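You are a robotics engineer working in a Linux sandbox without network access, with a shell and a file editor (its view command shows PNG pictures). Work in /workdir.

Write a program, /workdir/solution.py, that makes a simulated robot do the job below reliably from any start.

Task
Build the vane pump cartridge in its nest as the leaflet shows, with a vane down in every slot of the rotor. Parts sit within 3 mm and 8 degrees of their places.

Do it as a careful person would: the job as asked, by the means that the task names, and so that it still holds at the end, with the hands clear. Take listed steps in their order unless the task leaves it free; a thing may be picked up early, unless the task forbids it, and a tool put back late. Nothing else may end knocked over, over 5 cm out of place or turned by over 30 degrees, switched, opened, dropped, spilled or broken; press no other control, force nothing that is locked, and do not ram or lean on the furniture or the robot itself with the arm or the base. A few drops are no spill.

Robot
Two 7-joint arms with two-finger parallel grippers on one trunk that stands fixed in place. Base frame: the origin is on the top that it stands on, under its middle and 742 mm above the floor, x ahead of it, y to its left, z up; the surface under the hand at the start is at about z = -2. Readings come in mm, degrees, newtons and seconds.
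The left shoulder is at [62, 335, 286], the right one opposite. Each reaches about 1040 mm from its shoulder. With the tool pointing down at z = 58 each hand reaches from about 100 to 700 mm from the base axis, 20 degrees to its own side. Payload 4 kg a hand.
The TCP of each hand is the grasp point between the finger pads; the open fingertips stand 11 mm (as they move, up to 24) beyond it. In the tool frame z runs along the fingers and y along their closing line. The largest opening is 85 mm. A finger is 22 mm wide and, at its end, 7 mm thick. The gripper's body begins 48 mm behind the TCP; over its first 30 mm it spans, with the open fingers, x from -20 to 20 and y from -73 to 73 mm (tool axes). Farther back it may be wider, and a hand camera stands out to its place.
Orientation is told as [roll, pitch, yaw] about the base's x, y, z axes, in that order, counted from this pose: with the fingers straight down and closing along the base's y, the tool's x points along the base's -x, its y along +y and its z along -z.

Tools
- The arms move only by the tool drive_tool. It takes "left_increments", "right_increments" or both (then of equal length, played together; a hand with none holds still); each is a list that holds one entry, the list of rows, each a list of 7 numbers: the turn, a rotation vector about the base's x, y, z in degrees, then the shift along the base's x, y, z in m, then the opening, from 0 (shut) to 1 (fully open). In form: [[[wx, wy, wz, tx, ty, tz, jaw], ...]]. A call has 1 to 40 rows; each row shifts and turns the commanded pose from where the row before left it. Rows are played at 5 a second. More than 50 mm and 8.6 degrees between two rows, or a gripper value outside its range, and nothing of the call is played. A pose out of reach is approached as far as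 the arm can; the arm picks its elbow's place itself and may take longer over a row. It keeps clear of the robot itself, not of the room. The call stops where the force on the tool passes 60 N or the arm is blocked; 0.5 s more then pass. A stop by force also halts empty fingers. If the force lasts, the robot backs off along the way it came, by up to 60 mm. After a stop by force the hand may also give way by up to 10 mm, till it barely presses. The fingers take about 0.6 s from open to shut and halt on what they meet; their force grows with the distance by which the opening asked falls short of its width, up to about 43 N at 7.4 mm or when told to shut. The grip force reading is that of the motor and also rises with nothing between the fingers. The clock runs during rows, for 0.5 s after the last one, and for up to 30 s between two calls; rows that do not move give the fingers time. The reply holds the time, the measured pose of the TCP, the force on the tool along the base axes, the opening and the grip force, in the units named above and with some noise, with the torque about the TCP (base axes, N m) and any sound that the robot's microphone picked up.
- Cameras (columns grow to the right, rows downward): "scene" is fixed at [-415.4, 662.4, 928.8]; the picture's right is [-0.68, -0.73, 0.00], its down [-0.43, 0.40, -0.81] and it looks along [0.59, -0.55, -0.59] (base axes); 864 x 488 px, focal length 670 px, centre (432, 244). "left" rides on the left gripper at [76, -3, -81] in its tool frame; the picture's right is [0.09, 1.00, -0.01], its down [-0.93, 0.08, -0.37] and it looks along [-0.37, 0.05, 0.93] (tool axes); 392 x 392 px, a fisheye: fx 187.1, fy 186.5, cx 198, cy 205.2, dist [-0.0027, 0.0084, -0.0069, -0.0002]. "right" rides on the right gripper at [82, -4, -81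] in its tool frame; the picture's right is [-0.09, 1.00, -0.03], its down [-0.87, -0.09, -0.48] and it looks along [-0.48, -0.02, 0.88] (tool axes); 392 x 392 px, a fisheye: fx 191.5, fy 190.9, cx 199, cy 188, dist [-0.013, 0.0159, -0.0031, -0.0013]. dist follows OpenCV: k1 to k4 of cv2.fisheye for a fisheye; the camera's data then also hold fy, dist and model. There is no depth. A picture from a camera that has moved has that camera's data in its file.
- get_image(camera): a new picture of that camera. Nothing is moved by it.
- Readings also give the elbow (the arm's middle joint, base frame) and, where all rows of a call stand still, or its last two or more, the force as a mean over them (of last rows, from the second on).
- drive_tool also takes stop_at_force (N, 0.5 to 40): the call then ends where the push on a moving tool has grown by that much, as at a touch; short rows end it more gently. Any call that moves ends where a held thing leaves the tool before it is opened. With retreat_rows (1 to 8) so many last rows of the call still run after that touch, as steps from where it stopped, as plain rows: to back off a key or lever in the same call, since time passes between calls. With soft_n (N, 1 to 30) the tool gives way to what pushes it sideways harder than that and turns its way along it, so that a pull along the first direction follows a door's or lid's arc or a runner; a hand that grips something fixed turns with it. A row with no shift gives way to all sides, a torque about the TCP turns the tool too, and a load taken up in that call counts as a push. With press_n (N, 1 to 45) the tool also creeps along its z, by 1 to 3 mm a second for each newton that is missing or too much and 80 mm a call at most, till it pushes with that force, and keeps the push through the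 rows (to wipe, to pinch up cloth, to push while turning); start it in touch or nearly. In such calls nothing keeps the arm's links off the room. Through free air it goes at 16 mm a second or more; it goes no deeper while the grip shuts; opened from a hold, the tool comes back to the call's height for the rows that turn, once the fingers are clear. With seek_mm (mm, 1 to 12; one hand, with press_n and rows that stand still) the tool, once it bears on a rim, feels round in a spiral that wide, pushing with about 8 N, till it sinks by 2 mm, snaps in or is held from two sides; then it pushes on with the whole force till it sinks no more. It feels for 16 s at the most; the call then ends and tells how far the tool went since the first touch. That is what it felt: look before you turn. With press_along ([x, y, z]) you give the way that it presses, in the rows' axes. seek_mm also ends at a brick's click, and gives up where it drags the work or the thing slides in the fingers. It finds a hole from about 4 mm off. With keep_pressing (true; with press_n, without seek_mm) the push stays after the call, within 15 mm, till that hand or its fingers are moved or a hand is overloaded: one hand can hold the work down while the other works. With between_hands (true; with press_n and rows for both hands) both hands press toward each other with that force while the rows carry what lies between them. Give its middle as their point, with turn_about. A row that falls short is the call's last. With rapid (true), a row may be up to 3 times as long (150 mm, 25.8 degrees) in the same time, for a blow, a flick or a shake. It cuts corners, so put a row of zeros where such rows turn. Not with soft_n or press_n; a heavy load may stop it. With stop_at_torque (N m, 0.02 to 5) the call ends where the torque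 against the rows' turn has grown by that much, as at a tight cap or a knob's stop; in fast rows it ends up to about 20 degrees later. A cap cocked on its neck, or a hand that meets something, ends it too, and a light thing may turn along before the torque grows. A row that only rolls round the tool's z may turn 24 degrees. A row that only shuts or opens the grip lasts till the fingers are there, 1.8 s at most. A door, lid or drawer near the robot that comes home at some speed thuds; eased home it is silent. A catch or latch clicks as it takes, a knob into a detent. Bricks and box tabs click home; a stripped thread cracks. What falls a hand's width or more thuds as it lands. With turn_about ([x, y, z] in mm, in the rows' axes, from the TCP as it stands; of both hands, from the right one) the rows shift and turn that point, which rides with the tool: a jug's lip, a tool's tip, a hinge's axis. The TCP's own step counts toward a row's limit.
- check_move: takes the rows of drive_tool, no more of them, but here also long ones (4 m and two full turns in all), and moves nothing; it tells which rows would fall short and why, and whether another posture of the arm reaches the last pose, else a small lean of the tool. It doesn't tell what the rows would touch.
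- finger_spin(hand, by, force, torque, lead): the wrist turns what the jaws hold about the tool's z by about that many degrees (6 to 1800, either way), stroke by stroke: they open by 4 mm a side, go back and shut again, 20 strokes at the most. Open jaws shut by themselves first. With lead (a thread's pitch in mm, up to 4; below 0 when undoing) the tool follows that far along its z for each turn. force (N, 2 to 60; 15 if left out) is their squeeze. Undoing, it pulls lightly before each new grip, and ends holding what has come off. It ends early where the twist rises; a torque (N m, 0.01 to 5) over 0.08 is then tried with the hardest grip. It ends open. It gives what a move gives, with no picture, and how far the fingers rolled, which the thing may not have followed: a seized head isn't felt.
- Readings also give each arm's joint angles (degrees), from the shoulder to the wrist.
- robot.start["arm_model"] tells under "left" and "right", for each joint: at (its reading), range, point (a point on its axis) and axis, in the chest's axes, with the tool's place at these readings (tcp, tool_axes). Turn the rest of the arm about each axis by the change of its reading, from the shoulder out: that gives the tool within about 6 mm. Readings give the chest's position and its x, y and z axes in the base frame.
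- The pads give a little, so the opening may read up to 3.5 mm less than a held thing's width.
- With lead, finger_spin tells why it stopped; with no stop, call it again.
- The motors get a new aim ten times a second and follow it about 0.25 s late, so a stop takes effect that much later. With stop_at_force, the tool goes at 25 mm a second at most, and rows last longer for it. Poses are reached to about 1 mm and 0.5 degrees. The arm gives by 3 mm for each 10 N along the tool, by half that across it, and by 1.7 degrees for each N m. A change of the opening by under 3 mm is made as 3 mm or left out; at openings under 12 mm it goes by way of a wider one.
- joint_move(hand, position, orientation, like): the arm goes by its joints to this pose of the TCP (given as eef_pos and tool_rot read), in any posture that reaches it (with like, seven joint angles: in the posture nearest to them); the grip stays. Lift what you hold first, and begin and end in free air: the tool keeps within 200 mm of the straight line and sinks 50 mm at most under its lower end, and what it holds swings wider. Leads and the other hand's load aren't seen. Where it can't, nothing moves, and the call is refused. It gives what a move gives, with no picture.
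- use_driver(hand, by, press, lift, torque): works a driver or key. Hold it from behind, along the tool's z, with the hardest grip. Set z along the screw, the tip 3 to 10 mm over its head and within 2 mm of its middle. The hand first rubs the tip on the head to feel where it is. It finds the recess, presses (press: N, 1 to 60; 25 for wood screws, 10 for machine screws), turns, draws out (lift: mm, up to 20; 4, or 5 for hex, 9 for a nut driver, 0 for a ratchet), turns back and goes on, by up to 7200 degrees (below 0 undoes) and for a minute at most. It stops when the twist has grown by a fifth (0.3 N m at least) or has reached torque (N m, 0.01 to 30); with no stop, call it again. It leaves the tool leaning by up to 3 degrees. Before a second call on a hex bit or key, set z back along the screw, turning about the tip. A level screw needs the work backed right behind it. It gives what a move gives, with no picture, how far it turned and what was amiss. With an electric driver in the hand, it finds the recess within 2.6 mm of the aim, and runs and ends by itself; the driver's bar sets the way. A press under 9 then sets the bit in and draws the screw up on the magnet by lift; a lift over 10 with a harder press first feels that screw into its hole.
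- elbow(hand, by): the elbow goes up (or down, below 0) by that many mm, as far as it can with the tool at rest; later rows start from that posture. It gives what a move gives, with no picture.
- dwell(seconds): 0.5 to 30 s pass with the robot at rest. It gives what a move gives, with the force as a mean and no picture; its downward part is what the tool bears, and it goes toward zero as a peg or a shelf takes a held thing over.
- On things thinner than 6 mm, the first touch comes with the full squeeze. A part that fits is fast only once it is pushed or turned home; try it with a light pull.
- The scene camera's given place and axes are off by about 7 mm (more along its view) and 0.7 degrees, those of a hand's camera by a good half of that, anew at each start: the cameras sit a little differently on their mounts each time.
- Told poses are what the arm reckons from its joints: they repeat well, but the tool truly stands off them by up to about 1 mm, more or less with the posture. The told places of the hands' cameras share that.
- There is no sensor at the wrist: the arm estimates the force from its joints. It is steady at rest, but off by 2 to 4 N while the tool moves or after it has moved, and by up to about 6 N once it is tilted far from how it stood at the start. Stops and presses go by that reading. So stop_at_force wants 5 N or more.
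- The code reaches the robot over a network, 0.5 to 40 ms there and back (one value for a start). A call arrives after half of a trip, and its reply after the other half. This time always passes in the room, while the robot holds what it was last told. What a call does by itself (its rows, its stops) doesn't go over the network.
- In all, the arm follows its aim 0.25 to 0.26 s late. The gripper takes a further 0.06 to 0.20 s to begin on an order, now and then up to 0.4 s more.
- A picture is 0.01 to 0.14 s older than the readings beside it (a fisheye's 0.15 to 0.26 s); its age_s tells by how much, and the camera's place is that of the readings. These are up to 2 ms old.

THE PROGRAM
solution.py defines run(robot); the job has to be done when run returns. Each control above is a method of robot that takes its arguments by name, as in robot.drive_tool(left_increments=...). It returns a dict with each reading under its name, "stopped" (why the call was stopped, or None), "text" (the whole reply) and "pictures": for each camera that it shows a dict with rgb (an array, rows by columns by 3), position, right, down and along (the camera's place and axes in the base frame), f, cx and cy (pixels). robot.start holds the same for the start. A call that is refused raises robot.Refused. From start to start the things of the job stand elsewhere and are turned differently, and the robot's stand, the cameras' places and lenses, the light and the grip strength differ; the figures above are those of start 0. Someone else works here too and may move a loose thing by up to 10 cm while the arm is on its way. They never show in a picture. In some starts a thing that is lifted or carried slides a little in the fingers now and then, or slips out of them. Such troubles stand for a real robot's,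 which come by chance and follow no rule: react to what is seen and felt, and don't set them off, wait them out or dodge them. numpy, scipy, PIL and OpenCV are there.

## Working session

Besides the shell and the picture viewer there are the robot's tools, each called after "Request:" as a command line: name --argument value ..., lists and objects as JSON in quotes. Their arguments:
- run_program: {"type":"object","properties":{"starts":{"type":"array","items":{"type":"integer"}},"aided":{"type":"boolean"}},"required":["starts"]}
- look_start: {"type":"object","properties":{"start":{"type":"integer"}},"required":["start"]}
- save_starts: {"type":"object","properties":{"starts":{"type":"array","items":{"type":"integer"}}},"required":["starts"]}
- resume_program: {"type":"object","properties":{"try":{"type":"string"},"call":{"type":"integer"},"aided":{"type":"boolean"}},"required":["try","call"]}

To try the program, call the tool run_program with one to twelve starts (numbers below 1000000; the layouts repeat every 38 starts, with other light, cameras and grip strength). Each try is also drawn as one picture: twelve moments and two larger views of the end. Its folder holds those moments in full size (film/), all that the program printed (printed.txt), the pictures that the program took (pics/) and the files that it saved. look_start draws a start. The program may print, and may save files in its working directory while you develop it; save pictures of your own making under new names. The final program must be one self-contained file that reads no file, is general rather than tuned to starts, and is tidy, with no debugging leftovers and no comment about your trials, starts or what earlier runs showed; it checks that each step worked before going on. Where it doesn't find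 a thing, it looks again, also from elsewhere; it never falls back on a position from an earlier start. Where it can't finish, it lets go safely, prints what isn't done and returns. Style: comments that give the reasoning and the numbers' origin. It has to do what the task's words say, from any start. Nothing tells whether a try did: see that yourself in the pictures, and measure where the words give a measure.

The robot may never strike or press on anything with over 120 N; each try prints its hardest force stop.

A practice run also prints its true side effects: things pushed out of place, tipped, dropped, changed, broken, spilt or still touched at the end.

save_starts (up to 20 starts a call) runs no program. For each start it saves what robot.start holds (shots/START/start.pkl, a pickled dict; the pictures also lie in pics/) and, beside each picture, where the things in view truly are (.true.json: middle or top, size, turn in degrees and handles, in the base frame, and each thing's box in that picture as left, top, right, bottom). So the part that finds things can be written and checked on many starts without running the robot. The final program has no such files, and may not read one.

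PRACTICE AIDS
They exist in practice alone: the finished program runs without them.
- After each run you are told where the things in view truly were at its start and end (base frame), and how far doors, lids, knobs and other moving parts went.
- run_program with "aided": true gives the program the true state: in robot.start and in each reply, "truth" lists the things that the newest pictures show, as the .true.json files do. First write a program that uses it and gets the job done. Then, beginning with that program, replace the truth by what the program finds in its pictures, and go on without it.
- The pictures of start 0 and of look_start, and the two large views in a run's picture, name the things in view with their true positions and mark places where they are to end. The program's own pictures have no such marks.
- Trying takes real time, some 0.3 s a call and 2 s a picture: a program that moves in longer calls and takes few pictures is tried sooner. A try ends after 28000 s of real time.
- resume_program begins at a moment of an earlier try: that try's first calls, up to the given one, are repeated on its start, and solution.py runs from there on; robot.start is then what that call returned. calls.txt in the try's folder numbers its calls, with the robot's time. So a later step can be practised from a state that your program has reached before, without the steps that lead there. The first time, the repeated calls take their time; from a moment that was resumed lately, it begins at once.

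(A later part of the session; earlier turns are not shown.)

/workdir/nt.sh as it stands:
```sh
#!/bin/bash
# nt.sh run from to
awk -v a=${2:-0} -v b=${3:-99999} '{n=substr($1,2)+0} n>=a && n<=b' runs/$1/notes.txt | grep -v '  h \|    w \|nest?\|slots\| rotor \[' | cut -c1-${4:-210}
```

Request:
run_program --starts '[400,401,402,403,404,406,407]' --aided true

```text
start 400: the program ran to its end; ended at 492 s after 369 calls; force stops 0; side effects: none; picture: runs/036_start400/film.png
truly, at the start (base frame, mm): slotted rotor middle [248.0, 279.0, 22.0], turned 125.0 degrees; cam ring middle [278.0, 220.0, 22.0], turned 83.0 degrees; pump vane middle [231.0, -125.0, 22.0], turned -18.0 degrees; pump vane middle [254.0, -157.0, 22.0], turned -177.0 degrees; pump vane middle [235.0, -191.0, 22.0], turned -159.0 degrees; pump vane middle [240.0, -243.0, 22.0], turned 11.0 degrees; pump vane middle [346.0, -101.0, 22.0], turned -163.0 degrees; pump vane middle [314.0, -177.0, 22.0], turned -162.0 degrees; pump vane middle [332.0, -265.0, 22.0], turned -164.0 degrees; top port plate middle [423.0, 148.0, 17.0], turned 30.0 degrees; cartridge base plate middle [323.0, -5.0, 37.0], turned -87.0 degrees; vane cartridge kit board middle [280.0, -7.0, 9.0], turned -87.0 degrees; blue works t-shirt middle [711.0, -207.0, 38.0], its own corners (two of the hem, then the upper outer ends) [[662.0, -330.0, 0.0], [690.0, -253.0, 1.0], [778.0, -223.0, 0.0], [586.0, -282.0, 0.0]], the middle of its top edge [727.0, -87.0, 1.0], 14% lying open; vane cartridge leaflet middle [615.0, 156.0, 132.0], turned -90.0 degrees
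truly, at the end (base frame, mm): cam ring middle [323.0, -5.0, 37.0], turned 93.0 degrees; top port plate middle [323.0, -5.0, 60.0], turned 93.0 degrees; grey tray middle [577.0, 610.0, 181.0], turned -87.0 degrees; vane cartridge leaflet middle [615.0, 156.0, 132.0], turned -90.0 degrees
The cartridge is built.

start 401: the program ran to its end; ended at 465 s after 352 calls; force stops 0; side effects: none; picture: runs/036_start401/film.png
truly, at the start (base frame, mm): slotted rotor middle [263.0, 113.0, 19.0], turned 165.0 degrees; cam ring middle [416.0, -176.0, 19.0], turned 52.0 degrees; pump vane middle [255.0, -104.0, 18.0], turned 0.0 degrees; pump vane middle [256.0, -146.0, 18.0], turned -179.0 degrees; pump vane middle [239.0, -198.0, 18.0], turned -176.0 degrees; pump vane middle [241.0, -243.0, 18.0], turned -6.0 degrees; pump vane middle [310.0, -94.0, 18.0], turned 164.0 degrees; pump vane middle [331.0, -145.0, 18.0], turned -179.0 degrees; pump vane middle [332.0, -187.0, 18.0], turned 179.0 degrees; pump vane middle [333.0, -229.0, 18.0], turned -179.0 degrees; top port plate middle [383.0, 186.0, 19.0], turned -110.0 degrees; vane cartridge leaflet middle [588.0, 162.0, 129.0], turned -82.0 degrees; cartridge base plate middle [328.0, 1.0, 34.0], turned -89.0 degrees; vane cartridge kit board middle [286.0, 0.0, 6.0], turned -89.0 degrees; blue works t-shirt middle [711.0, -214.0, 35.0], its own corners (two of the hem, then the upper outer ends) [[658.0, -335.0, -2.0], [688.0, -259.0, -2.0], [778.0, -232.0, -3.0], [584.0, -285.0, -3.0]], the middle of its top edge [730.0, -94.0, -2.0], 14% lying open
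truly, at the end (base frame, mm): cam ring middle [328.0, 1.0, 34.0], turned 92.0 degrees; top port plate middle [328.0, 1.0, 56.0], turned 91.0 degrees; vane cartridge leaflet middle [588.0, 162.0, 129.0], turned -82.0 degrees
The cartridge is built.

start 402: the program ran to its end; ended at 490 s after 364 calls; force stops 0; side effects: none; picture: runs/036_start402/film.png
truly, at the start (base frame, mm): slotted rotor middle [309.0, 276.0, 14.0], turned 146.0 degrees; cam ring middle [378.0, 163.0, 14.0], turned -86.0 degrees; pump vane middle [274.0, -93.0, 14.0], turned -176.0 degrees; pump vane middle [277.0, -135.0, 14.0], turned -176.0 degrees; pump vane middle [280.0, -177.0, 14.0], turned -176.0 degrees; pump vane middle [282.0, -219.0, 14.0], turned -176.0 degrees; pump vane middle [349.0, -88.0, 14.0], turned -176.0 degrees; pump vane middle [332.0, -115.0, 14.0], turned 177.0 degrees; pump vane middle [354.0, -172.0, 14.0], turned -176.0 degrees; pump vane middle [357.0, -214.0, 14.0], turned 0.0 degrees; top port plate middle [277.0, 216.0, 14.0], turned 91.0 degrees; vane cartridge leaflet middle [581.0, 149.0, 125.0], turned -88.0 degrees; cartridge base plate middle [342.0, 15.0, 29.0], turned -86.0 degrees; blue works t-shirt middle [734.0, -184.0, 31.0], its own corners (two of the hem, then the upper outer ends) [[686.0, -308.0, -7.0], [713.0, -230.0, -6.0], [802.0, -200.0, -7.0], [610.0, -260.0, -7.0]], the middle of its top edge [748.0, -64.0, -6.0], 14% lying open; vane cartridge kit board middle [301.0, 12.0, 2.0], turned -86.0 degrees; grey tray middle [592.0, 632.0, 176.0], turned -86.0 degrees
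truly, at the end (base frame, mm): cam ring middle [343.0, 14.0, 29.0], turned -86.0 degrees; top port plate middle [343.0, 15.0, 52.0], turned 94.0 degrees; grey tray middle [592.0, 632.0, 176.0], turned -86.0 degrees; vane cartridge leaflet middle [581.0, 149.0, 125.0], turned -88.0 degrees
The cartridge is built.

start 403: the program ran to its end; ended at 454 s after 346 calls; force stops 0; side effects: none; picture: runs/036_start403/film.png
truly, at the start (base frame, mm): slotted rotor middle [374.0, 230.0, 22.0], turned 135.0 degrees; cam ring middle [274.0, 226.0, 22.0], turned 76.0 degrees; pump vane middle [267.0, -153.0, 22.0], turned -178.0 degrees; pump vane middle [248.0, -202.0, 22.0], turned -178.0 degrees; pump vane middle [270.0, -244.0, 22.0], turned -175.0 degrees; pump vane middle [306.0, -192.0, 22.0], turned 180.0 degrees; pump vane middle [312.0, -268.0, 22.0], turned 178.0 degrees; top port plate middle [443.0, -5.0, 10.0], turned -8.0 degrees; cartridge base plate middle [321.0, -3.0, 38.0], turned -88.0 degrees; vane cartridge leaflet middle [594.0, 157.0, 131.0], turned -87.0 degrees; vane cartridge kit board middle [276.0, -5.0, 9.0], turned -88.0 degrees
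truly, at the end (base frame, mm): cam ring middle [320.0, -3.0, 38.0], turned 92.0 degrees; top port plate middle [320.0, -3.0, 62.0], turned -88.0 degrees; grey tray middle [588.0, 605.0, 183.0], turned -88.0 degrees; vane cartridge leaflet middle [594.0, 157.0, 131.0], turned -87.0 degrees
The cartridge is built.

start 404: the program ran to its end; ended at 737 s after 527 calls; force stops 0; side effects: none; picture: runs/036_start404/film.png
truly, at the start (base frame, mm): slotted rotor middle [270.0, 32.0, 23.0], turned -57.0 degrees; cam ring middle [436.0, 26.0, 23.0], turned -175.0 degrees; pump vane middle [253.0, -149.0, 23.0], turned 171.0 degrees; pump vane middle [271.0, -183.0, 23.0], turned 179.0 degrees; pump vane middle [251.0, -241.0, 23.0], turned 176.0 degrees; pump vane middle [269.0, -275.0, 23.0], turned 179.0 degrees; pump vane middle [354.0, -139.0, 23.0], turned 179.0 degrees; pump vane middle [372.0, -179.0, 23.0], turned 146.0 degrees; pump vane middle [352.0, -231.0, 23.0], turned -4.0 degrees; pump vane middle [351.0, -277.0, 23.0], turned 179.0 degrees; top port plate middle [431.0, 96.0, 23.0], turned 116.0 degrees; vane cartridge leaflet middle [679.0, 113.0, 131.0], turned -88.0 degrees; cartridge base plate middle [357.0, -26.0, 40.0], turned -91.0 degrees; vane cartridge kit board middle [311.0, -25.0, 10.0], turned -91.0 degrees; blue works t-shirt middle [726.0, -258.0, 37.0], its own corners (two of the hem, then the upper outer ends) [[667.0, -377.0, 0.0], [701.0, -302.0, 0.0], [792.0, -279.0, 0.0], [596.0, -323.0, 0.0]], the middle of its top edge [750.0, -140.0, 0.0], 14% lying open
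truly, at the end (base frame, mm): cam ring middle [357.0, -26.0, 40.0], turned -91.0 degrees; top port plate middle [357.0, -26.0, 64.0], turned 89.0 degrees; grey tray middle [655.0, 567.0, 181.0], turned -91.0 degrees; blue works t-shirt middle [726.0, -258.0, 37.0], its own corners (two of the hem, then the upper outer ends) [[667.0, -377.0, 0.0], [701.0, -302.0, 0.0], [792.0, -279.0, 0.0], [596.0, -323.0, 0.0]], the middle of its top edge [750.0, -140.0, 0.0], 14% lying open
Setback: no vane is there.
Setback: no vane is there.
Setback: no vane is there.
Setback: no vane is there.
The cartridge is built.

start 406: the program ran to its end; ended at 745 s after 546 calls; force stops 0; side effects: none; picture: runs/036_start406/film.png
truly, at the start (base frame, mm): slotted rotor middle [268.0, 99.0, 25.0], turned -69.0 degrees; cam ring middle [426.0, -26.0, 26.0], turned 168.0 degrees; pump vane middle [243.0, -145.0, 25.0], turned -3.0 degrees; pump vane middle [261.0, -180.0, 25.0], turned -171.0 degrees; pump vane middle [240.0, -242.0, 26.0], turned -2.0 degrees; pump vane middle [236.0, -289.0, 25.0], turned 177.0 degrees; pump vane middle [329.0, -149.0, 25.0], turned -3.0 degrees; pump vane middle [327.0, -197.0, 25.0], turned -3.0 degrees; pump vane middle [324.0, -246.0, 25.0], turned -2.0 degrees; pump vane middle [322.0, -294.0, 25.0], turned -3.0 degrees; top port plate middle [343.0, 148.0, 26.0], turned -82.0 degrees; vane cartridge leaflet middle [635.0, 114.0, 132.0], turned -96.0 degrees; blue works t-shirt middle [696.0, -269.0, 38.0], its own corners (two of the hem, then the upper outer ends) [[634.0, -386.0, 1.0], [670.0, -312.0, 1.0], [761.0, -292.0, 1.0], [564.0, -331.0, 1.0]], the middle of its top edge [723.0, -151.0, 1.0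], 14% lying open; cartridge base plate middle [335.0, -29.0, 43.0], turned -93.0 degrees; vane cartridge kit board middle [286.0, -27.0, 12.0], turned -93.0 degrees
truly, at the end (base frame, mm): cam ring middle [334.0, -29.0, 43.0], turned -93.0 degrees; top port plate middle [334.0, -29.0, 69.0], turned -92.0 degrees; grey tray middle [644.0, 557.0, 182.0], turned -93.0 degrees; blue works t-shirt middle [696.0, -269.0, 38.0], its own corners (two of the hem, then the upper outer ends) [[634.0, -386.0, 1.0], [670.0, -312.0, 1.0], [761.0, -292.0, 1.0], [564.0, -331.0, 1.0]], the middle of its top edge [723.0, -151.0, 1.0], 14% lying open
Setback: the left arm was stopped: stopped in row 1 (left hand): the held thing left the tool; the commanded pose is now the measured one.
Setback: the left arm was stopped: stopped in row 5 (left hand): the held thing left the tool; the commanded pose is now the measured one.
Setback: the left arm was stopped: stopped in row 3 (left hand): the held thing left the tool; the commanded pose is now the measured one.
Setback: the left arm was stopped: stopped in row 5 (left hand): the held thing left the tool; the commanded pose is now the measured one.
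Setback: the left arm was stopped: stopped in row 1 (left hand): the held thing left the tool; the commanded pose is now the measured one.
The cartridge is built.

start 407: the program ran to its end; ended at 538 s after 395 calls; force stops 0; side effects: none; picture: runs/036_start407/film.png
truly, at the start (base frame, mm): slotted rotor middle [235.0, 269.0, 18.0], turned 68.0 degrees; cam ring middle [263.0, 174.0, 18.0], turned -51.0 degrees; pump vane middle [269.0, -101.0, 18.0], turned -177.0 degrees; pump vane middle [271.0, -146.0, 18.0], turned -177.0 degrees; pump vane middle [273.0, -191.0, 18.0], turned 180.0 degrees; pump vane middle [276.0, -237.0, 18.0], turned 3.0 degrees; pump vane middle [349.0, -96.0, 18.0], turned 3.0 degrees; pump vane middle [352.0, -142.0, 18.0], turned -177.0 degrees; pump vane middle [354.0, -187.0, 18.0], turned -177.0 degrees; pump vane middle [357.0, -233.0, 18.0], turned -177.0 degrees; top port plate middle [441.0, -196.0, 18.0], turned -25.0 degrees; vane cartridge leaflet middle [584.0, 151.0, 126.0], turned -86.0 degrees; cartridge base plate middle [343.0, 15.0, 34.0], turned -87.0 degrees; blue works t-shirt middle [730.0, -188.0, 32.0], its own corners (two of the hem, then the upper outer ends) [[680.0, -311.0, -5.0], [708.0, -234.0, -5.0], [797.0, -204.0, -5.0], [605.0, -263.0, -5.0]], the middle of its top edge [745.0, -68.0, -5.0], 14% lying open; vane cartridge kit board middle [298.0, 12.0, 5.0], turned -87.0 degrees
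truly, at the end (base frame, mm): cam ring middle [344.0, 16.0, 34.0], turned -87.0 degrees; top port plate middle [344.0, 15.0, 58.0], turned -87.0 degrees; grey tray middle [596.0, 629.0, 177.0], turned -87.0 degrees; 46 mm guide ring middle [800.0, 560.0, 161.0], turned 93.0 degrees; vane cartridge leaflet middle [584.0, 151.0, 126.0], turned -86.0 degrees
Setback: the left arm was stopped: stopped in row 4 (left hand): the held thing left the tool; the commanded pose is now the measured one.
The cartridge is built.
```

```bash
cd /workdir && cat ev.py; python ev.py 036; ./nt.sh 036_start404 0 900 | grep -E "vanes|SETB|vane \[|picked" | cut -c1-330 | head -70
```

```text
"""short report of runs: python ev.py 013"""
import sys,glob,pickle,re,numpy as np
for f in sorted(glob.glob(f'runs/{sys.argv[1]}_start*'),key=lambda f:int(f.split('start')[1])):
    try: t=open(f+'/notes.txt').read();d=pickle.load(open(f+'/rec.pkl','rb'))
    except Exception as e: print(f,e);continue
    L=t.split('\n')
    print('==',f,len(d['log']),'calls','wiggles',sum('    w' in l for l in L),L[-2])
    for i,(n,k,r) in enumerate(d['log']):
        if r.get('stopped') or r.get('refused'): print('   [%d] stop:'%(i+1),r.get('stopped') or r.get('refused'))
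        for l in r.get('text','').split('\n'):
            if re.search('sound|heard|thud|short',l): print('   [%d]'%(i+1),l[:150])
    for l in L:
        if re.search('SETBACK|Error|EVENT',l): print('  ',l[:170])
== runs/036_start400 369 calls wiggles 0 cpu 31 mem 240
   [61] stop: stopped in row 7 (right hand): the force on the tool changed by as much as was asked; the commanded pose now lies on the row's line, as far along as the tool got
   [96] stop: stopped in row 7 (right hand): the force on the tool changed by as much as was asked; the commanded pose now lies on the row's line, as far along as the tool got
   [361] stop: stopped in row 7 (left hand): the force on the tool changed by as much as was asked; the commanded pose now lies on the row's line, as far along as the tool got
== runs/036_start401 352 calls wiggles 0 cpu 30 mem 237
   [60] stop: stopped in row 7 (right hand): the force on the tool changed by as much as was asked; the commanded pose now lies on the row's line, as far along as the tool got
   [99] stop: stopped in row 7 (right hand): the force on the tool changed by as much as was asked; the commanded pose now lies on the row's line, as far along as the tool got
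   [344] stop: stopped in row 7 (left hand): the force on the tool changed by as much as was asked; the commanded pose now lies on the row's line, as far along as the tool got
== runs/036_start402 364 calls wiggles 0 cpu 31 mem 240
   [61] stop: stopped in row 7 (right hand): the force on the tool changed by as much as was asked; the commanded pose now lies on the row's line, as far along as the tool got
   [96] stop: stopped in row 7 (right hand): the force on the tool changed by as much as was asked; the commanded pose now lies on the row's line, as far along as the tool got
   [356] stop: stopped in row 7 (right hand): the force on the tool changed by as much as was asked; the commanded pose now lies on the row's line, as far along as the tool got
== runs/036_start403 346 calls wiggles 0 cpu 28 mem 240
   [67] stop: stopped in row 7 (right hand): the force on the tool changed by as much as was asked; the commanded pose now lies on the row's line, as far along as the tool got
   [103] stop: stopped in row 7 (right hand): the force on the tool changed by as much as was asked; the commanded pose now lies on the row's line, as far along as the tool got
   [338] stop: stopped in row 7 (left hand): the force on the tool changed by as much as was asked; the commanded pose now lies on the row's line, as far along as the tool got
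== runs/036_start404 527 calls wiggles 0 cpu 127 mem 466
   [62] stop: stopped in row 7 (right hand): the force on the tool changed by as much as was asked; the commanded pose now lies on the row's line, as far along as the tool got
   [519] stop: stopped in row 7 (left hand): the force on the tool changed by as much as was asked; the commanded pose now lies on the row's line, as far along as the tool got
   [300] SETBACK no vane is there
   [332] SETBACK no vane is there
   [380] SETBACK no vane is there
   [456] SETBACK no vane is there
== runs/036_start406 546 calls wiggles 3 cpu 59 mem 240
   [63] stop: stopped in row 7 (right hand): the force on the tool changed by as much as was asked; the commanded pose now lies on the row's line, as far along as the tool got
   [101] stop: stopped in row 7 (right hand): the force on the tool changed by as much as was asked; the commanded pose now lies on the row's line, as far along as the tool got
   [200] stop: stopped in row 1 (left hand): the held thing left the tool; the commanded pose is now the measured one
   [349] stop: stopped in row 5 (left hand): the held thing left the tool; the commanded pose is now the measured one
   [473] stop: stopped in row 3 (left hand): the held thing left the tool; the commanded pose is now the measured one
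   [489] stop: stopped in row 5 (left hand): the held thing left the tool; the commanded pose is now the measured one
   [511] stop: stopped in row 1 (left hand): the held thing left the tool; the commanded pose is now the measured one
   [538] stop: stopped in row 7 (left hand): the force on the tool changed by as much as was asked; the commanded pose now lies on the row's line, as far along as the tool got
   [200] SETBACK the left arm was stopped: stopped in row 1 (left hand): the held thing left the tool; the commanded pose is now the measured one
   [349] SETBACK the left arm was stopped: stopped in row 5 (left hand): the held thing left the tool; the commanded pose is now the measured one
   [473] SETBACK the left arm was stopped: stopped in row 3 (left hand): the held thing left the tool; the commanded pose is now the measured one
   [489] SETBACK the left arm was stopped: stopped in row 5 (left hand): the held thing left the tool; the commanded pose is now the measured one
   [511] SETBACK the left arm was stopped: stopped in row 1 (left hand): the held thing left the tool; the commanded pose is now the measured one
== runs/036_start407 395 calls wiggles 0 cpu 44 mem 240
   [62] stop: stopped in row 7 (right hand): the force on the tool changed by as much as was asked; the commanded pose now lies on the row's line, as far along as the tool got
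   [98] stop: stopped in row 7 (right hand): the force on the tool changed by as much as was asked; the commanded pose now lies on the row's line, as far along as the tool got
   [191] stop: stopped in row 4 (left hand): the held thing left the tool; the commanded pose is now the measured one
   [387] stop: stopped in row 7 (left hand): the force on the tool changed by as much as was asked; the commanded pose now lies on the row's line, as far along as the tool got
   [191] SETBACK the left arm was stopped: stopped in row 4 (left hand): the held thing left the tool; the commanded pose is now the measured one
[37] picked 40.5 40.55 [-0.06 -0.16 -0.01] [0.1 1.3 2.2]
[77] picked 59.2 59.38 [-0.57 -0.02 -0.26] [ 0.4 -0.7  0.5]
[123] vanes [(2.81, 23, [217, -100, 11]), (2.77, 23, [125, -100, 11]), (2.54, 23, [152, 19, 12]), (2.29, 23, [158, -82, 11]), (2.17, 23, [111, 0, 12]), (2.12, 23, [204, 0, 12]), (1.83, 23, [250, 0, 12]), (1.74,
[131] vane [(1.15, 23, [352.4, -276.8, 23.4, 2.6, -1.8, -5.7]), (0.61, 2, [351.3, -290.0, 18.9, 0.0, 0.0, -1.7])]
[139] vane [(0.91, 23, [270.7, -276.2, 24.6, -4.8, 40.9, -7.9]), (0.62, 2, [270.0, -288.1, 19.0, 0.0, 0.0, -1.8])]
[147] vane [(0.0, 2, [192.0, -93.9, 10.1, 0.0, 0.0, -3.8])]
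[155] vane [(0.92, 23, [351.8, -275.9, 23.8, 5.3, -1.8, 2.2]), (0.61, 2, [351.0, -290.0, 18.7, 0.0, 0.0, -1.7])]
[164] vane [(3.24, 23, [250.8, -240.3, 23.2, 0.6, 1.0, -4.6]), (0.12, 2, [243.9, -246.8, 16.5, 0.0, 0.0, -1.3])]
[167] picked 2.9 2.66 [-0.21  0.19  0.28] [0.4 0.4 0. ]
[186] vane [(3.09, 23, [253.0, -148.3, 23.2, 0.1, 1.1, -9.7]), (0.14, 2, [253.0, -159.0, 16.9, -0.0, -0.0, -93.7])]
[189] picked 2.9 2.66 [0.09 0.02 0.38] [0.2 0.  0.3]
[210] vane [(2.57, 23, [371.3, -178.6, 23.2, -2.3, 4.5, -31.0]), (0.0, 10, [370.6, -191.2, 16.3, 35.6, -44.3, -77.4])]
[213] picked 2.9 2.66 [-0.17  0.22  0.58] [ 0.4 -0.9  0.8]
[234] vane [(1.99, 23, [272.2, -183.8, 23.4, -6.7, -2.6, -0.8])]
[237] picked 2.9 2.66 [ 0.68 -0.7   0.18] [-1.1  3.5  1.8]
[256] vane [(2.01, 23, [355.1, -138.8, 23.7, -2.2, -1.1, -0.3]), (0.45, 2, [355.4, -126.0, 18.8, 0.0, 0.0, -2.0])]
[259] picked 2.9 2.66 [-0.28  0.57  0.08] [ 0.5 -0.2  0.7]
[278] vane [(1.88, 23, [352.8, -229.8, 24.2, 4.0, 0.1, -1.9]), (0.62, 23, [361.2, -236.6, 24.7, -10.8, 1.3, -29.5])]
[281] picked 2.9 2.66 [-0.43  0.42  0.28] [-0.4 -1.  -0.1]
[300] vane [(0.98, 23, [352.3, -277.1, 24.2, -1.9, -3.6, -0.0]), (0.67, 2, [351.8, -289.6, 18.9, 0.0, 0.0, -1.9])]
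[300] SETBACK no vane is there
[308] vanes [(1.28, 23, [251, 1, 11]), (0.65, 23, [250, -81, 13]), (0.52, 2, [264, -82, 5]), (0.44, 2, [263, 0, 6]), (0.26, 23, [159, -78, 11]), (0.17, 2, [256, -8, 6])]
[316] vane [(1.98, 23, [349.9, -277.4, 22.4, -3.5, 2.0, -1.8]), (0.37, 2, [350.9, -289.5, 19.7, 0.0, 0.0, -1.5])]
[324] vane [(1.84, 23, [270.2, -275.1, 23.8, -1.7, -3.1, -0.7]), (0.38, 2, [268.9, -287.6, 18.9, 0.0, 0.0, -1.1])]
[332] vane [(0.52, 23, [352.2, -276.3, 24.3, 2.6, -3.0, -1.9]), (0.41, 2, [351.1, -289.6, 18.8, 0.0, 0.0, -0.9])]
[332] SETBACK no vane is there
[340] vanes [(0.8, 23, [250, 1, 11]), (0.56, 2, [263, -81, 6]), (0.37, 2, [263, 0, 8]), (0.15, 23, [161, 1, 14]), (0.13, 23, [207, 1, 13])]
[348] vane [(1.72, 23, [351.9, -276.3, 23.3, 1.8, -0.8, 2.5]), (0.33, 2, [350.8, -289.5, 19.4, 0.0, 0.0, -0.7])]
[356] vane [(1.73, 23, [269.6, -273.9, 23.6, 3.6, 0.4, -0.3]), (0.4, 2, [269.7, -287.5, 18.9, 0.0, 0.0, -0.5])]
[359] picked 2.9 2.66 [-0.78  0.32  0.58] [0.1 0.3 0.7]
[380] vane [(0.68, 23, [352.6, -274.3, 25.3, 10.9, -0.6, -2.7]), (0.67, 2, [351.8, -289.3, 18.8, 0.0, -0.0, -2.1])]
[380] SETBACK no vane is there
[388] vanes [(0.44, 23, [250, 1, 12]), (0.6, 2, [263, 0, 7]), (0.4, 23, [251, 11, 14]), (0.35, 23, [159, -81, 17]), (0.2, 23, [268, -77, 10])]
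[442] vanes [(0.93, 23, [251, 0, 12]), (0.58, 2, [263, 0, 6]), (0.56, 23, [73, -153, 13]), (0.46, 2, [-61, -163, 1]), (0.45, 2, [31, -167, 0])]
[450] vane [(1.59, 23, [351.0, -277.6, 23.2, -4.3, -0.2, -1.5]), (0.25, 2, [350.7, -289.6, 18.3, 0.0, 0.0, -0.9])]
[456] vane [(0.75, 2, [351.7, -289.4, 19.0, 0.0, 0.0, -1.3]), (0.73, 23, [350.4, -274.3, 23.8, 10.6, 3.4, 2.3])]
[456] SETBACK no vane is there
[464] vanes [(0.72, 23, [251, 0, 11]), (0.37, 2, [263, 0, 7]), (0.17, 23, [269, -76, 8]), (0.14, 23, [161, -77, 13]), (0.11, 23, [160, 0, 12])]
[472] vane [(1.89, 23, [349.8, -276.8, 22.2, -0.7, -0.0, -1.6]), (0.32, 2, [350.8, -289.6, 19.8, 0.0, 0.0, -1.5])]
[480] vane [(1.09, 23, [352.3, -276.9, 24.3, -0.4, -3.1, -1.5]), (0.5, 2, [351.4, -289.1, 19.5, 0.0, 0.0, -1.8])]
[483] picked 2.9 2.66 [-0.35  0.26  0.68] [ 1.3  1.1 -0.3]
[507] picked 28.4 27.59 [0.03 0.06 0.28] [1.  2.  2.6]
```

```bash
cd /workdir && cat vw.py; python vw.py 036_start404 328,330,332,376,378,380,160,162,164 351,-277,23 45; cat src/p4_parts.py
```

```text
"""python vw.py run call,call,... x,y,z [half] : crops of the 4 pictures up to each call"""
from dev import *
d=pickle.load(open(f'runs/{sys.argv[1]}/rec.pkl','rb'));ims=[];half=int(sys.argv[4]) if len(sys.argv)>4 else 36
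P=[np.array(eval(p),float) for p in sys.argv[3].split('/')]
calls=list(map(int,sys.argv[2].split(',')))
for j,c in enumerate(calls):
    L=[(i+1,k['camera'],r) for i,(n,k,r) in enumerate(d['log'][:c]) if n=='get_image'][-4:]
    for i,cam,r in L: ims.append(label(crop(View(r['pictures'][cam]),P[min(j,len(P)-1)],half,max(1,150//half)),i))
cv2.imwrite('v/vw.png',np.vstack([np.hstack(ims[i:i+4]) for i in range(0,len(ims),4)])[...,::-1])


def ledge_grid(ledge, low, high, scale, pitch):
    """Grid lines over a piece of the ledge, with room for a thing that juts over its rim."""
    middle, half = np.array(ledge[:2]) * scale
    return [np.arange(max(low[k], middle[k] - half[k] - 15), min(high[k], middle[k] + half[k] + 15), pitch)
            for k in (0, 1)]


def is_bronze(view, place, part, scale):
    """Whether the face is much warmer in colour than what lies round it."""
    around = heading(np.arange(0, 360, 20.0)) * part.radius
    face, beside = (warmth(view.colours(apply(place, (size * around + part.face * UP) * scale)))
                    for size in (0.87, 1.5))
    return np.median(face) > 0.35 + 0.3 * np.median(beside)


def spot_part(view, part, nest, scale):
    """Where one view suggests that a round part stands: (score, pose), the best first."""
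    eye = apply(inverse(nest), view.camera[:3, 3])
    xs, ys = ledge_grid(TABLE, eye - 1.2 * eye[2], eye + 1.2 * eye[2], scale, 1.5)
    yaws = np.arange(0, 45, 7.5) if part is ROTOR else np.arange(0, 180, 30.0)
    score, yaw = scan([view], part.edges(scale), nest, xs, ys, yaws, 0.7)
    found = []
    for row, column in peaks(score, 21, 5, 0.13):  # bare board and table stay under 0.1
        place = nest @ flat_pose((xs[column], ys[row], 0), yaw[row, column])
        if np.hypot(xs[column], ys[row]) > RADIUS and is_bronze(view, place, part, scale) == part.bronze:
            found.append((score[row, column], place))
    return found


def measure_part(views, part, guess, heights, scale):
    """A round part's pose from close views, the first from above: (pose, share of edges found).

    It lies at about one of the heights, maybe tilted.
    """
    edges, span = part.edges(scale), np.arange(-60.0, 61)
    near = length(grid(span, span)) < 28
    starts = []
    for z in heights:
        frame = flat_pose((*guess[:2], z))
        score, yaw = scan(views[:1], edges, frame, span, span, np.arange(12) * part.symmetry / 12, 1.0)
        row, column = np.unravel_index((score * near).argmax(), score.shape)
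        starts.append((score[row, column], frame @ flat_pose((span[column], span[row], 0), yaw[row, column])))
    place = max(starts, key=first_of)[1]
    place, _ = search_pose(views, edges, place, [1.5, 1.5, 6, 12, 12, 0], (3, 2.5, 2, 1.5, 1.2, 1, 0.7))
    place, _ = fit_pose(views, edges, place, [2, 2, 2, 3, 3, 0], (3, 2))
    steps = np.outer(np.arange(0, part.symmetry, 2.0), np.eye(6)[5])
    scores = sum(match_scores(view, edges, place, steps, 0.7) for view in views)
    fits = [fit_pose(views, edges, nudged(place, steps[k]), [3, 3, 3, 4, 4, 4], (3, 2, 1.5))
            for k, in peaks(scores, 7, 4, -np.inf)]
    return max(fits, key=last_of)


def hub_is_down(views, place, scale):
    """Upside down, the top plate shows its bore level with its rim."""
    low, high = (total_match(views, Edges.join([arc(0, 0, z, HUB_BORE, 20)], scale), place, 0.7)
                 for z in (FLANGE_TOP, PART_HEIGHT))
    return low > high


# merit: over 1 for a true vane that is seen from close by; size: VANE, FLAT or ON_EDGE.
Vane = namedtuple("Vane", "merit size place")
WEDGED = 13.0  # leaning farther in its own plane, a vane no longer reaches the floor of a rack's slot


def glint(views, place, scale):
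    """How much lighter a vane's top is than its face, which mirrors the ground.

    It is 0.1 or more on a vane, and about zero where edges line up by chance.
    """
    top = np.linspace((-3.5, 0, VANE[2] / 2), (3.5, 0, VANE[2] / 2), 7)
    steps = []
    for view in views:
        side = unit(apply(inverse(place), view.camera[:3, 3]))[1]
        if abs(side) > 0.2:
            face = top + (np.sign(side) * VANE[1] / 2, 0, -4)
            light, dark = lightness(view.colours(apply(place, np.array([top, face]) * scale)))
            steps.append(np.percentile(light - dark, 30))
    return np.mean(steps) if steps else 0.0


def distinctness(views, size, place, scale):
    """From 0 to 1: how far a vane's top is of one colour and stands out on all four sides."""
    half = size / 2
    normals = heading(np.arange(0.0, 360, 90))[:, None]
    spans = np.linspace(-1, 1, 7)[:, None] * normals[..., [1, 0, 2]]
    inside = (normals + spans) * np.maximum(half - 1.6, 0) + half[2] * UP
    points = np.array([inside * (0.5, 0.3, 1), inside]
                      + [inside + normals * (np.minimum(half, 1.6) + out) for out in (0.3, 1.5)])
    marks = []
    for view in views:
        colours = np.log(np.maximum(view.colours(apply(place, points * scale)), 0) + 8)
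        steps = colours[1] - colours[2:]
        # A narrow top is lighter than the faces below it; flat on a white rack it may be the darker.
        steps = (length(steps) if size is FLAT else steps.sum(-1) / np.sqrt(3)).max(0)
        mottle = colours[:2].mean(-1).std()
        weakest = np.percentile(steps, 35, axis=1).min()
        marks.append(np.tanh(weakest / (mottle + 0.06)) / (1 + (mottle / 0.18) ** 4))
    return max(np.mean(marks), 0)


def clear_of_racks(view, points, nest, scale):
    """Which points are seen at least 4 pixels off the racks' edges and slots."""
    eye, points = (apply(inverse(nest), each) / scale for each in (view.camera[:3, 3], points))
    ray = points - eye
    on_top = eye + ray * (RACK_TOP - eye[2]) / ray[:, 2:]
    margin = 4 * length(ray).mean() / view.focal[0] + np.array([2.0, 0])  # an error of scale counts along x
    clear = [~over((slot, RACK_SLOT_HALF), on_top, margin - (1, 0)) for slot in RACK_SLOTS]
    for rack in RACKS:
        low, high = rack - margin - RACK_HALF, rack + margin + RACK_HALF
        clear.append(over((rack, RACK_HALF), on_top, -margin)
                     | ~box_hides(eye, eye + 2 * ray, (*low, 0), (*high, RACK_TOP)))
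    return np.all(clear, 0)


def own_edges(views, vane, nest, scale):
    """The share of a vane's edges that show sharply where no edge of a rack could pass for them.

    It is 0.4 or more on a vane, and mostly under 0.1 on a chance match with a rack.
    """
    edges, stations, marks = vane_edges(vane.size, scale), np.arange(-3.0, 4)[:, None], []
    for view in views_onto(views, vane.place):
        index, pixels, normals = visible_samples(view, edges, vane.place)
        spots, along = pixels[:, None] + stations * normals[:, None], normals[:, None, ::-1] * (1, -1)
        shades = np.log(np.maximum(sum(lookup(view.smooth, spots + k * along) for k in (-1, 0, 1)) / 3, 0) + 8)
        # A soft shadow is an even slope; grain departs from that by under half a percent.
        slope = (shades * stations).sum(1, keepdims=True) / (stations ** 2).sum()
        sharp = np.sqrt((shades - slope * stations).var(1).mean(1)) > 0.012
        marks += list(sharp[clear_of_racks(view, apply(vane.place, edges.points), nest, scale)[index]])
    return sum(marks) / (len(marks) + 10)


def views_onto(views, place):
    """The views that look down onto the place at 50 degrees off the vertical or less."""
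    return [view for view in views if unit(view.camera[:3, 3] - place[:3, 3])[2] > 0.6 and view.shows(place[:3, 3])]


def search_area(views, nest, scale, ledge, allowed):
    """(frame, xs, ys, mask) for the part of the ledge under the views where a vane may be."""
    eyes = apply(inverse(nest), [view.camera[:3, 3] for view in views])
    xs, ys = ledge_grid(ledge, eyes.min(0) - 100, eyes.max(0) + 100, scale, 1.0)
    frame, spots = shifted(nest, ledge[2] * scale * UP), grid(xs, ys) / scale
    mask = allowed(apply(frame, spots * scale)) & over(ledge, spots)
    if ledge[2] < ROTOR_TOP:  # nothing lies under the cartridge, the nest or the board
        mask &= length(spots) > RADIUS
    if ledge[2] < NEST_TOP:
        mask &= ~over(BOARD if ledge[2] < 0 else NEST, spots)
    columns, rows = (ndimage.binary_fill_holes(ndimage.maximum_filter1d(mask.any(k), 45)) for k in (0, 1))
    return frame, xs[columns], ys[rows], mask[rows][:, columns]


def standing_vanes(views, nest, scale, allowed, count):
    """Vanes as they come: upright on the board, most of them in a rack."""
    frame, xs, ys, mask = search_area(views, nest, scale, BOARD, allowed)
    mask &= ~over(NEST, grid(xs, ys) / scale, 10) & ~over(LABEL, grid(xs, ys) / scale, 4)
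    if not mask.any():
        return
    frame, edges = shifted(frame, VANE[2] / 2 * scale * UP), vane_edges(VANE, scale)
    score, yaw = scan(views, edges, frame, xs, ys, np.arange(0, 180, 15.0), 0.7)
    # The long edges of the racks and of the board leave streaks; a vane leaves a dot.
    score -= np.maximum(ndimage.grey_opening(score, (1, 19)), ndimage.grey_opening(score, (25, 1)))
    for row, column in peaks(score * mask, 17, count, 0.06):
        place = frame @ flat_pose((xs[column], ys[row], 0), yaw[row, column])
        if near := views_onto(views, place):
            place, _ = search_pose(near, edges, place, [1.2, 1.2, 0.6, 7, 1, 8], (1.5, 1, 0.7, 0.5, 0.5, 0.5))
            merit = score[row, column] + 0.4 * np.clip(glint(near, place, scale), -0.1, 0.15)
            yield Vane(merit / 0.12, VANE, place)


def wedged_vanes(views, nest, scale, allowed, _):
    """Vanes that have dropped back into a rack's slot with one corner, and lean on the slot's end."""
    edges = vane_edges(VANE, scale)
    from_rim = pose(np.array([-VANE[0] / 2, 0, VANE[2] / 2 - 6.5]) * scale)  # so far it sinks before it jams
    for slot in RACK_SLOTS:
        mouth = nest @ pose(np.multiply((*slot, RACK_TOP), scale))
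        if allowed(mouth[:3, 3]) and (near := views_onto(views, mouth)):
            starts = [mouth @ flat_pose(0, yaw) @ pose((RACK_SLOT_HALF[1] * scale, 0, 0), turn((0, lean, 0)))
                      @ from_rim for yaw in (90, -90) for lean in range(16, 47, 5)]
            start = max(starts, key=lambda each: total_match(near, edges, each, 1.5))
            place, score = search_pose(near, edges, start, [1, 1.2, 1, 3, 3, 2], (1.5, 1, 0.7, 0.5, 0.5))
            if WEDGED < abs(pitch_of(place)) < 50:
                yield Vane(score / 0.23, VANE, place)


def stray_vanes(views, nest, scale, allowed, count):
    """Vanes that have come to rest anywhere, on any of their faces."""
    def merit(score, near, size, place):
        # The label's print looks much like a vane, whereas on a white rack a vane stands out little.
        spot = apply(inverse(nest), place[:3, 3]) / scale
        on_rack = size is FLAT and any(over((rack, RACK_HALF), spot) for rack in RACKS)
        usual = 0.5 if over(LABEL, spot, -3) else 0.18 if on_rack else 0.3
        return score * distinctness(near, size, place, scale) / usual

    rough = []
    for ledge in LEDGES:
        frame, xs, ys, mask = search_area(views, nest, scale, ledge, allowed)
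        for size in (FLAT, ON_EDGE, VANE) if mask.any() else ():
            raised = shifted(frame, size[2] / 2 * scale * UP)
            score, yaw = scan(views, vane_edges(size, scale), raised, xs, ys, np.arange(0, 180, 7.5), 0.7)
            for row, column in peaks(score * mask, 7, 300, 0.15):
                place = raised @ flat_pose((xs[column], ys[row], 0), yaw[row, column])
                if near := views_onto(views, place):
                    rough.append((merit(score[row, column], near, size, place), size, place, near))
    for _, size, place, near in sorted(rough, key=first_of, reverse=True)[:count + 4]:
        edges, blurs = vane_edges(size, scale), (1.5, 1, 0.7, 0.5, 0.5)
        place, score = search_pose(near, edges, place, [1, 1, 1.5, 0, 0, 4], blurs)
        # Its tilt is hard to see, so it counts as level unless it matches much better leaning.
        leaning = search_pose(near, edges, place, [1, 1, 1.5, 10, 10, 4], blurs)
        if leaning[1] > score + 0.09:
            place, score = leaning
        yield Vane(merit(score, near, size, place), size, place)


FINDERS = (standing_vanes, wedged_vanes, stray_vanes)


def find_vanes(finders, views, nest, scale, allowed, count):
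    """What the finders make of the views, the clearest vane first. allowed(points) tells where one may be."""
    found = [vane._replace(merit=vane.merit * min(own_edges(views, vane, nest, scale) / 0.35, 1))
             for finder in finders for vane in finder(views, nest, scale, allowed, count)]
    found.sort(key=first_of, reverse=True)
    # A vane also passes, less clearly, for one at another height or on another face.
    return [vane for k, vane in enumerate(found)
            if all(length((vane.place - better.place)[:2, 3]) > 9 for better in found[:k])]


def measure_rotor(view, nest, scale):
    """The nest's frame, moved with the rotor, which has some play on its shaft."""
    edges = Edges.join(rotor_pieces(ROTOR_TOP), scale, PINS)
    return fit_pose([view], edges, nest, [1, 1, 0, 0, 0, 3], (3, 2, 1.5))[0]


def slot_contrast(view, rotor, angle, scale):
    """How much lighter a slot is than the rotor beside it: dark when empty, light with a vane down."""
    band = grid(np.arange(14, 18.1), (-4.2, -3.4, -0.5, 0, 0.5, 3.4, 4.2), ROTOR_TOP) * scale
    across = np.median(lightness(view.colours(apply(rotor @ flat_pose(0, angle), band))), axis=1)
    return np.median([0, across[2:5].mean() - across[:2].mean(), across[2:5].mean() - across[5:].mean()])
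```

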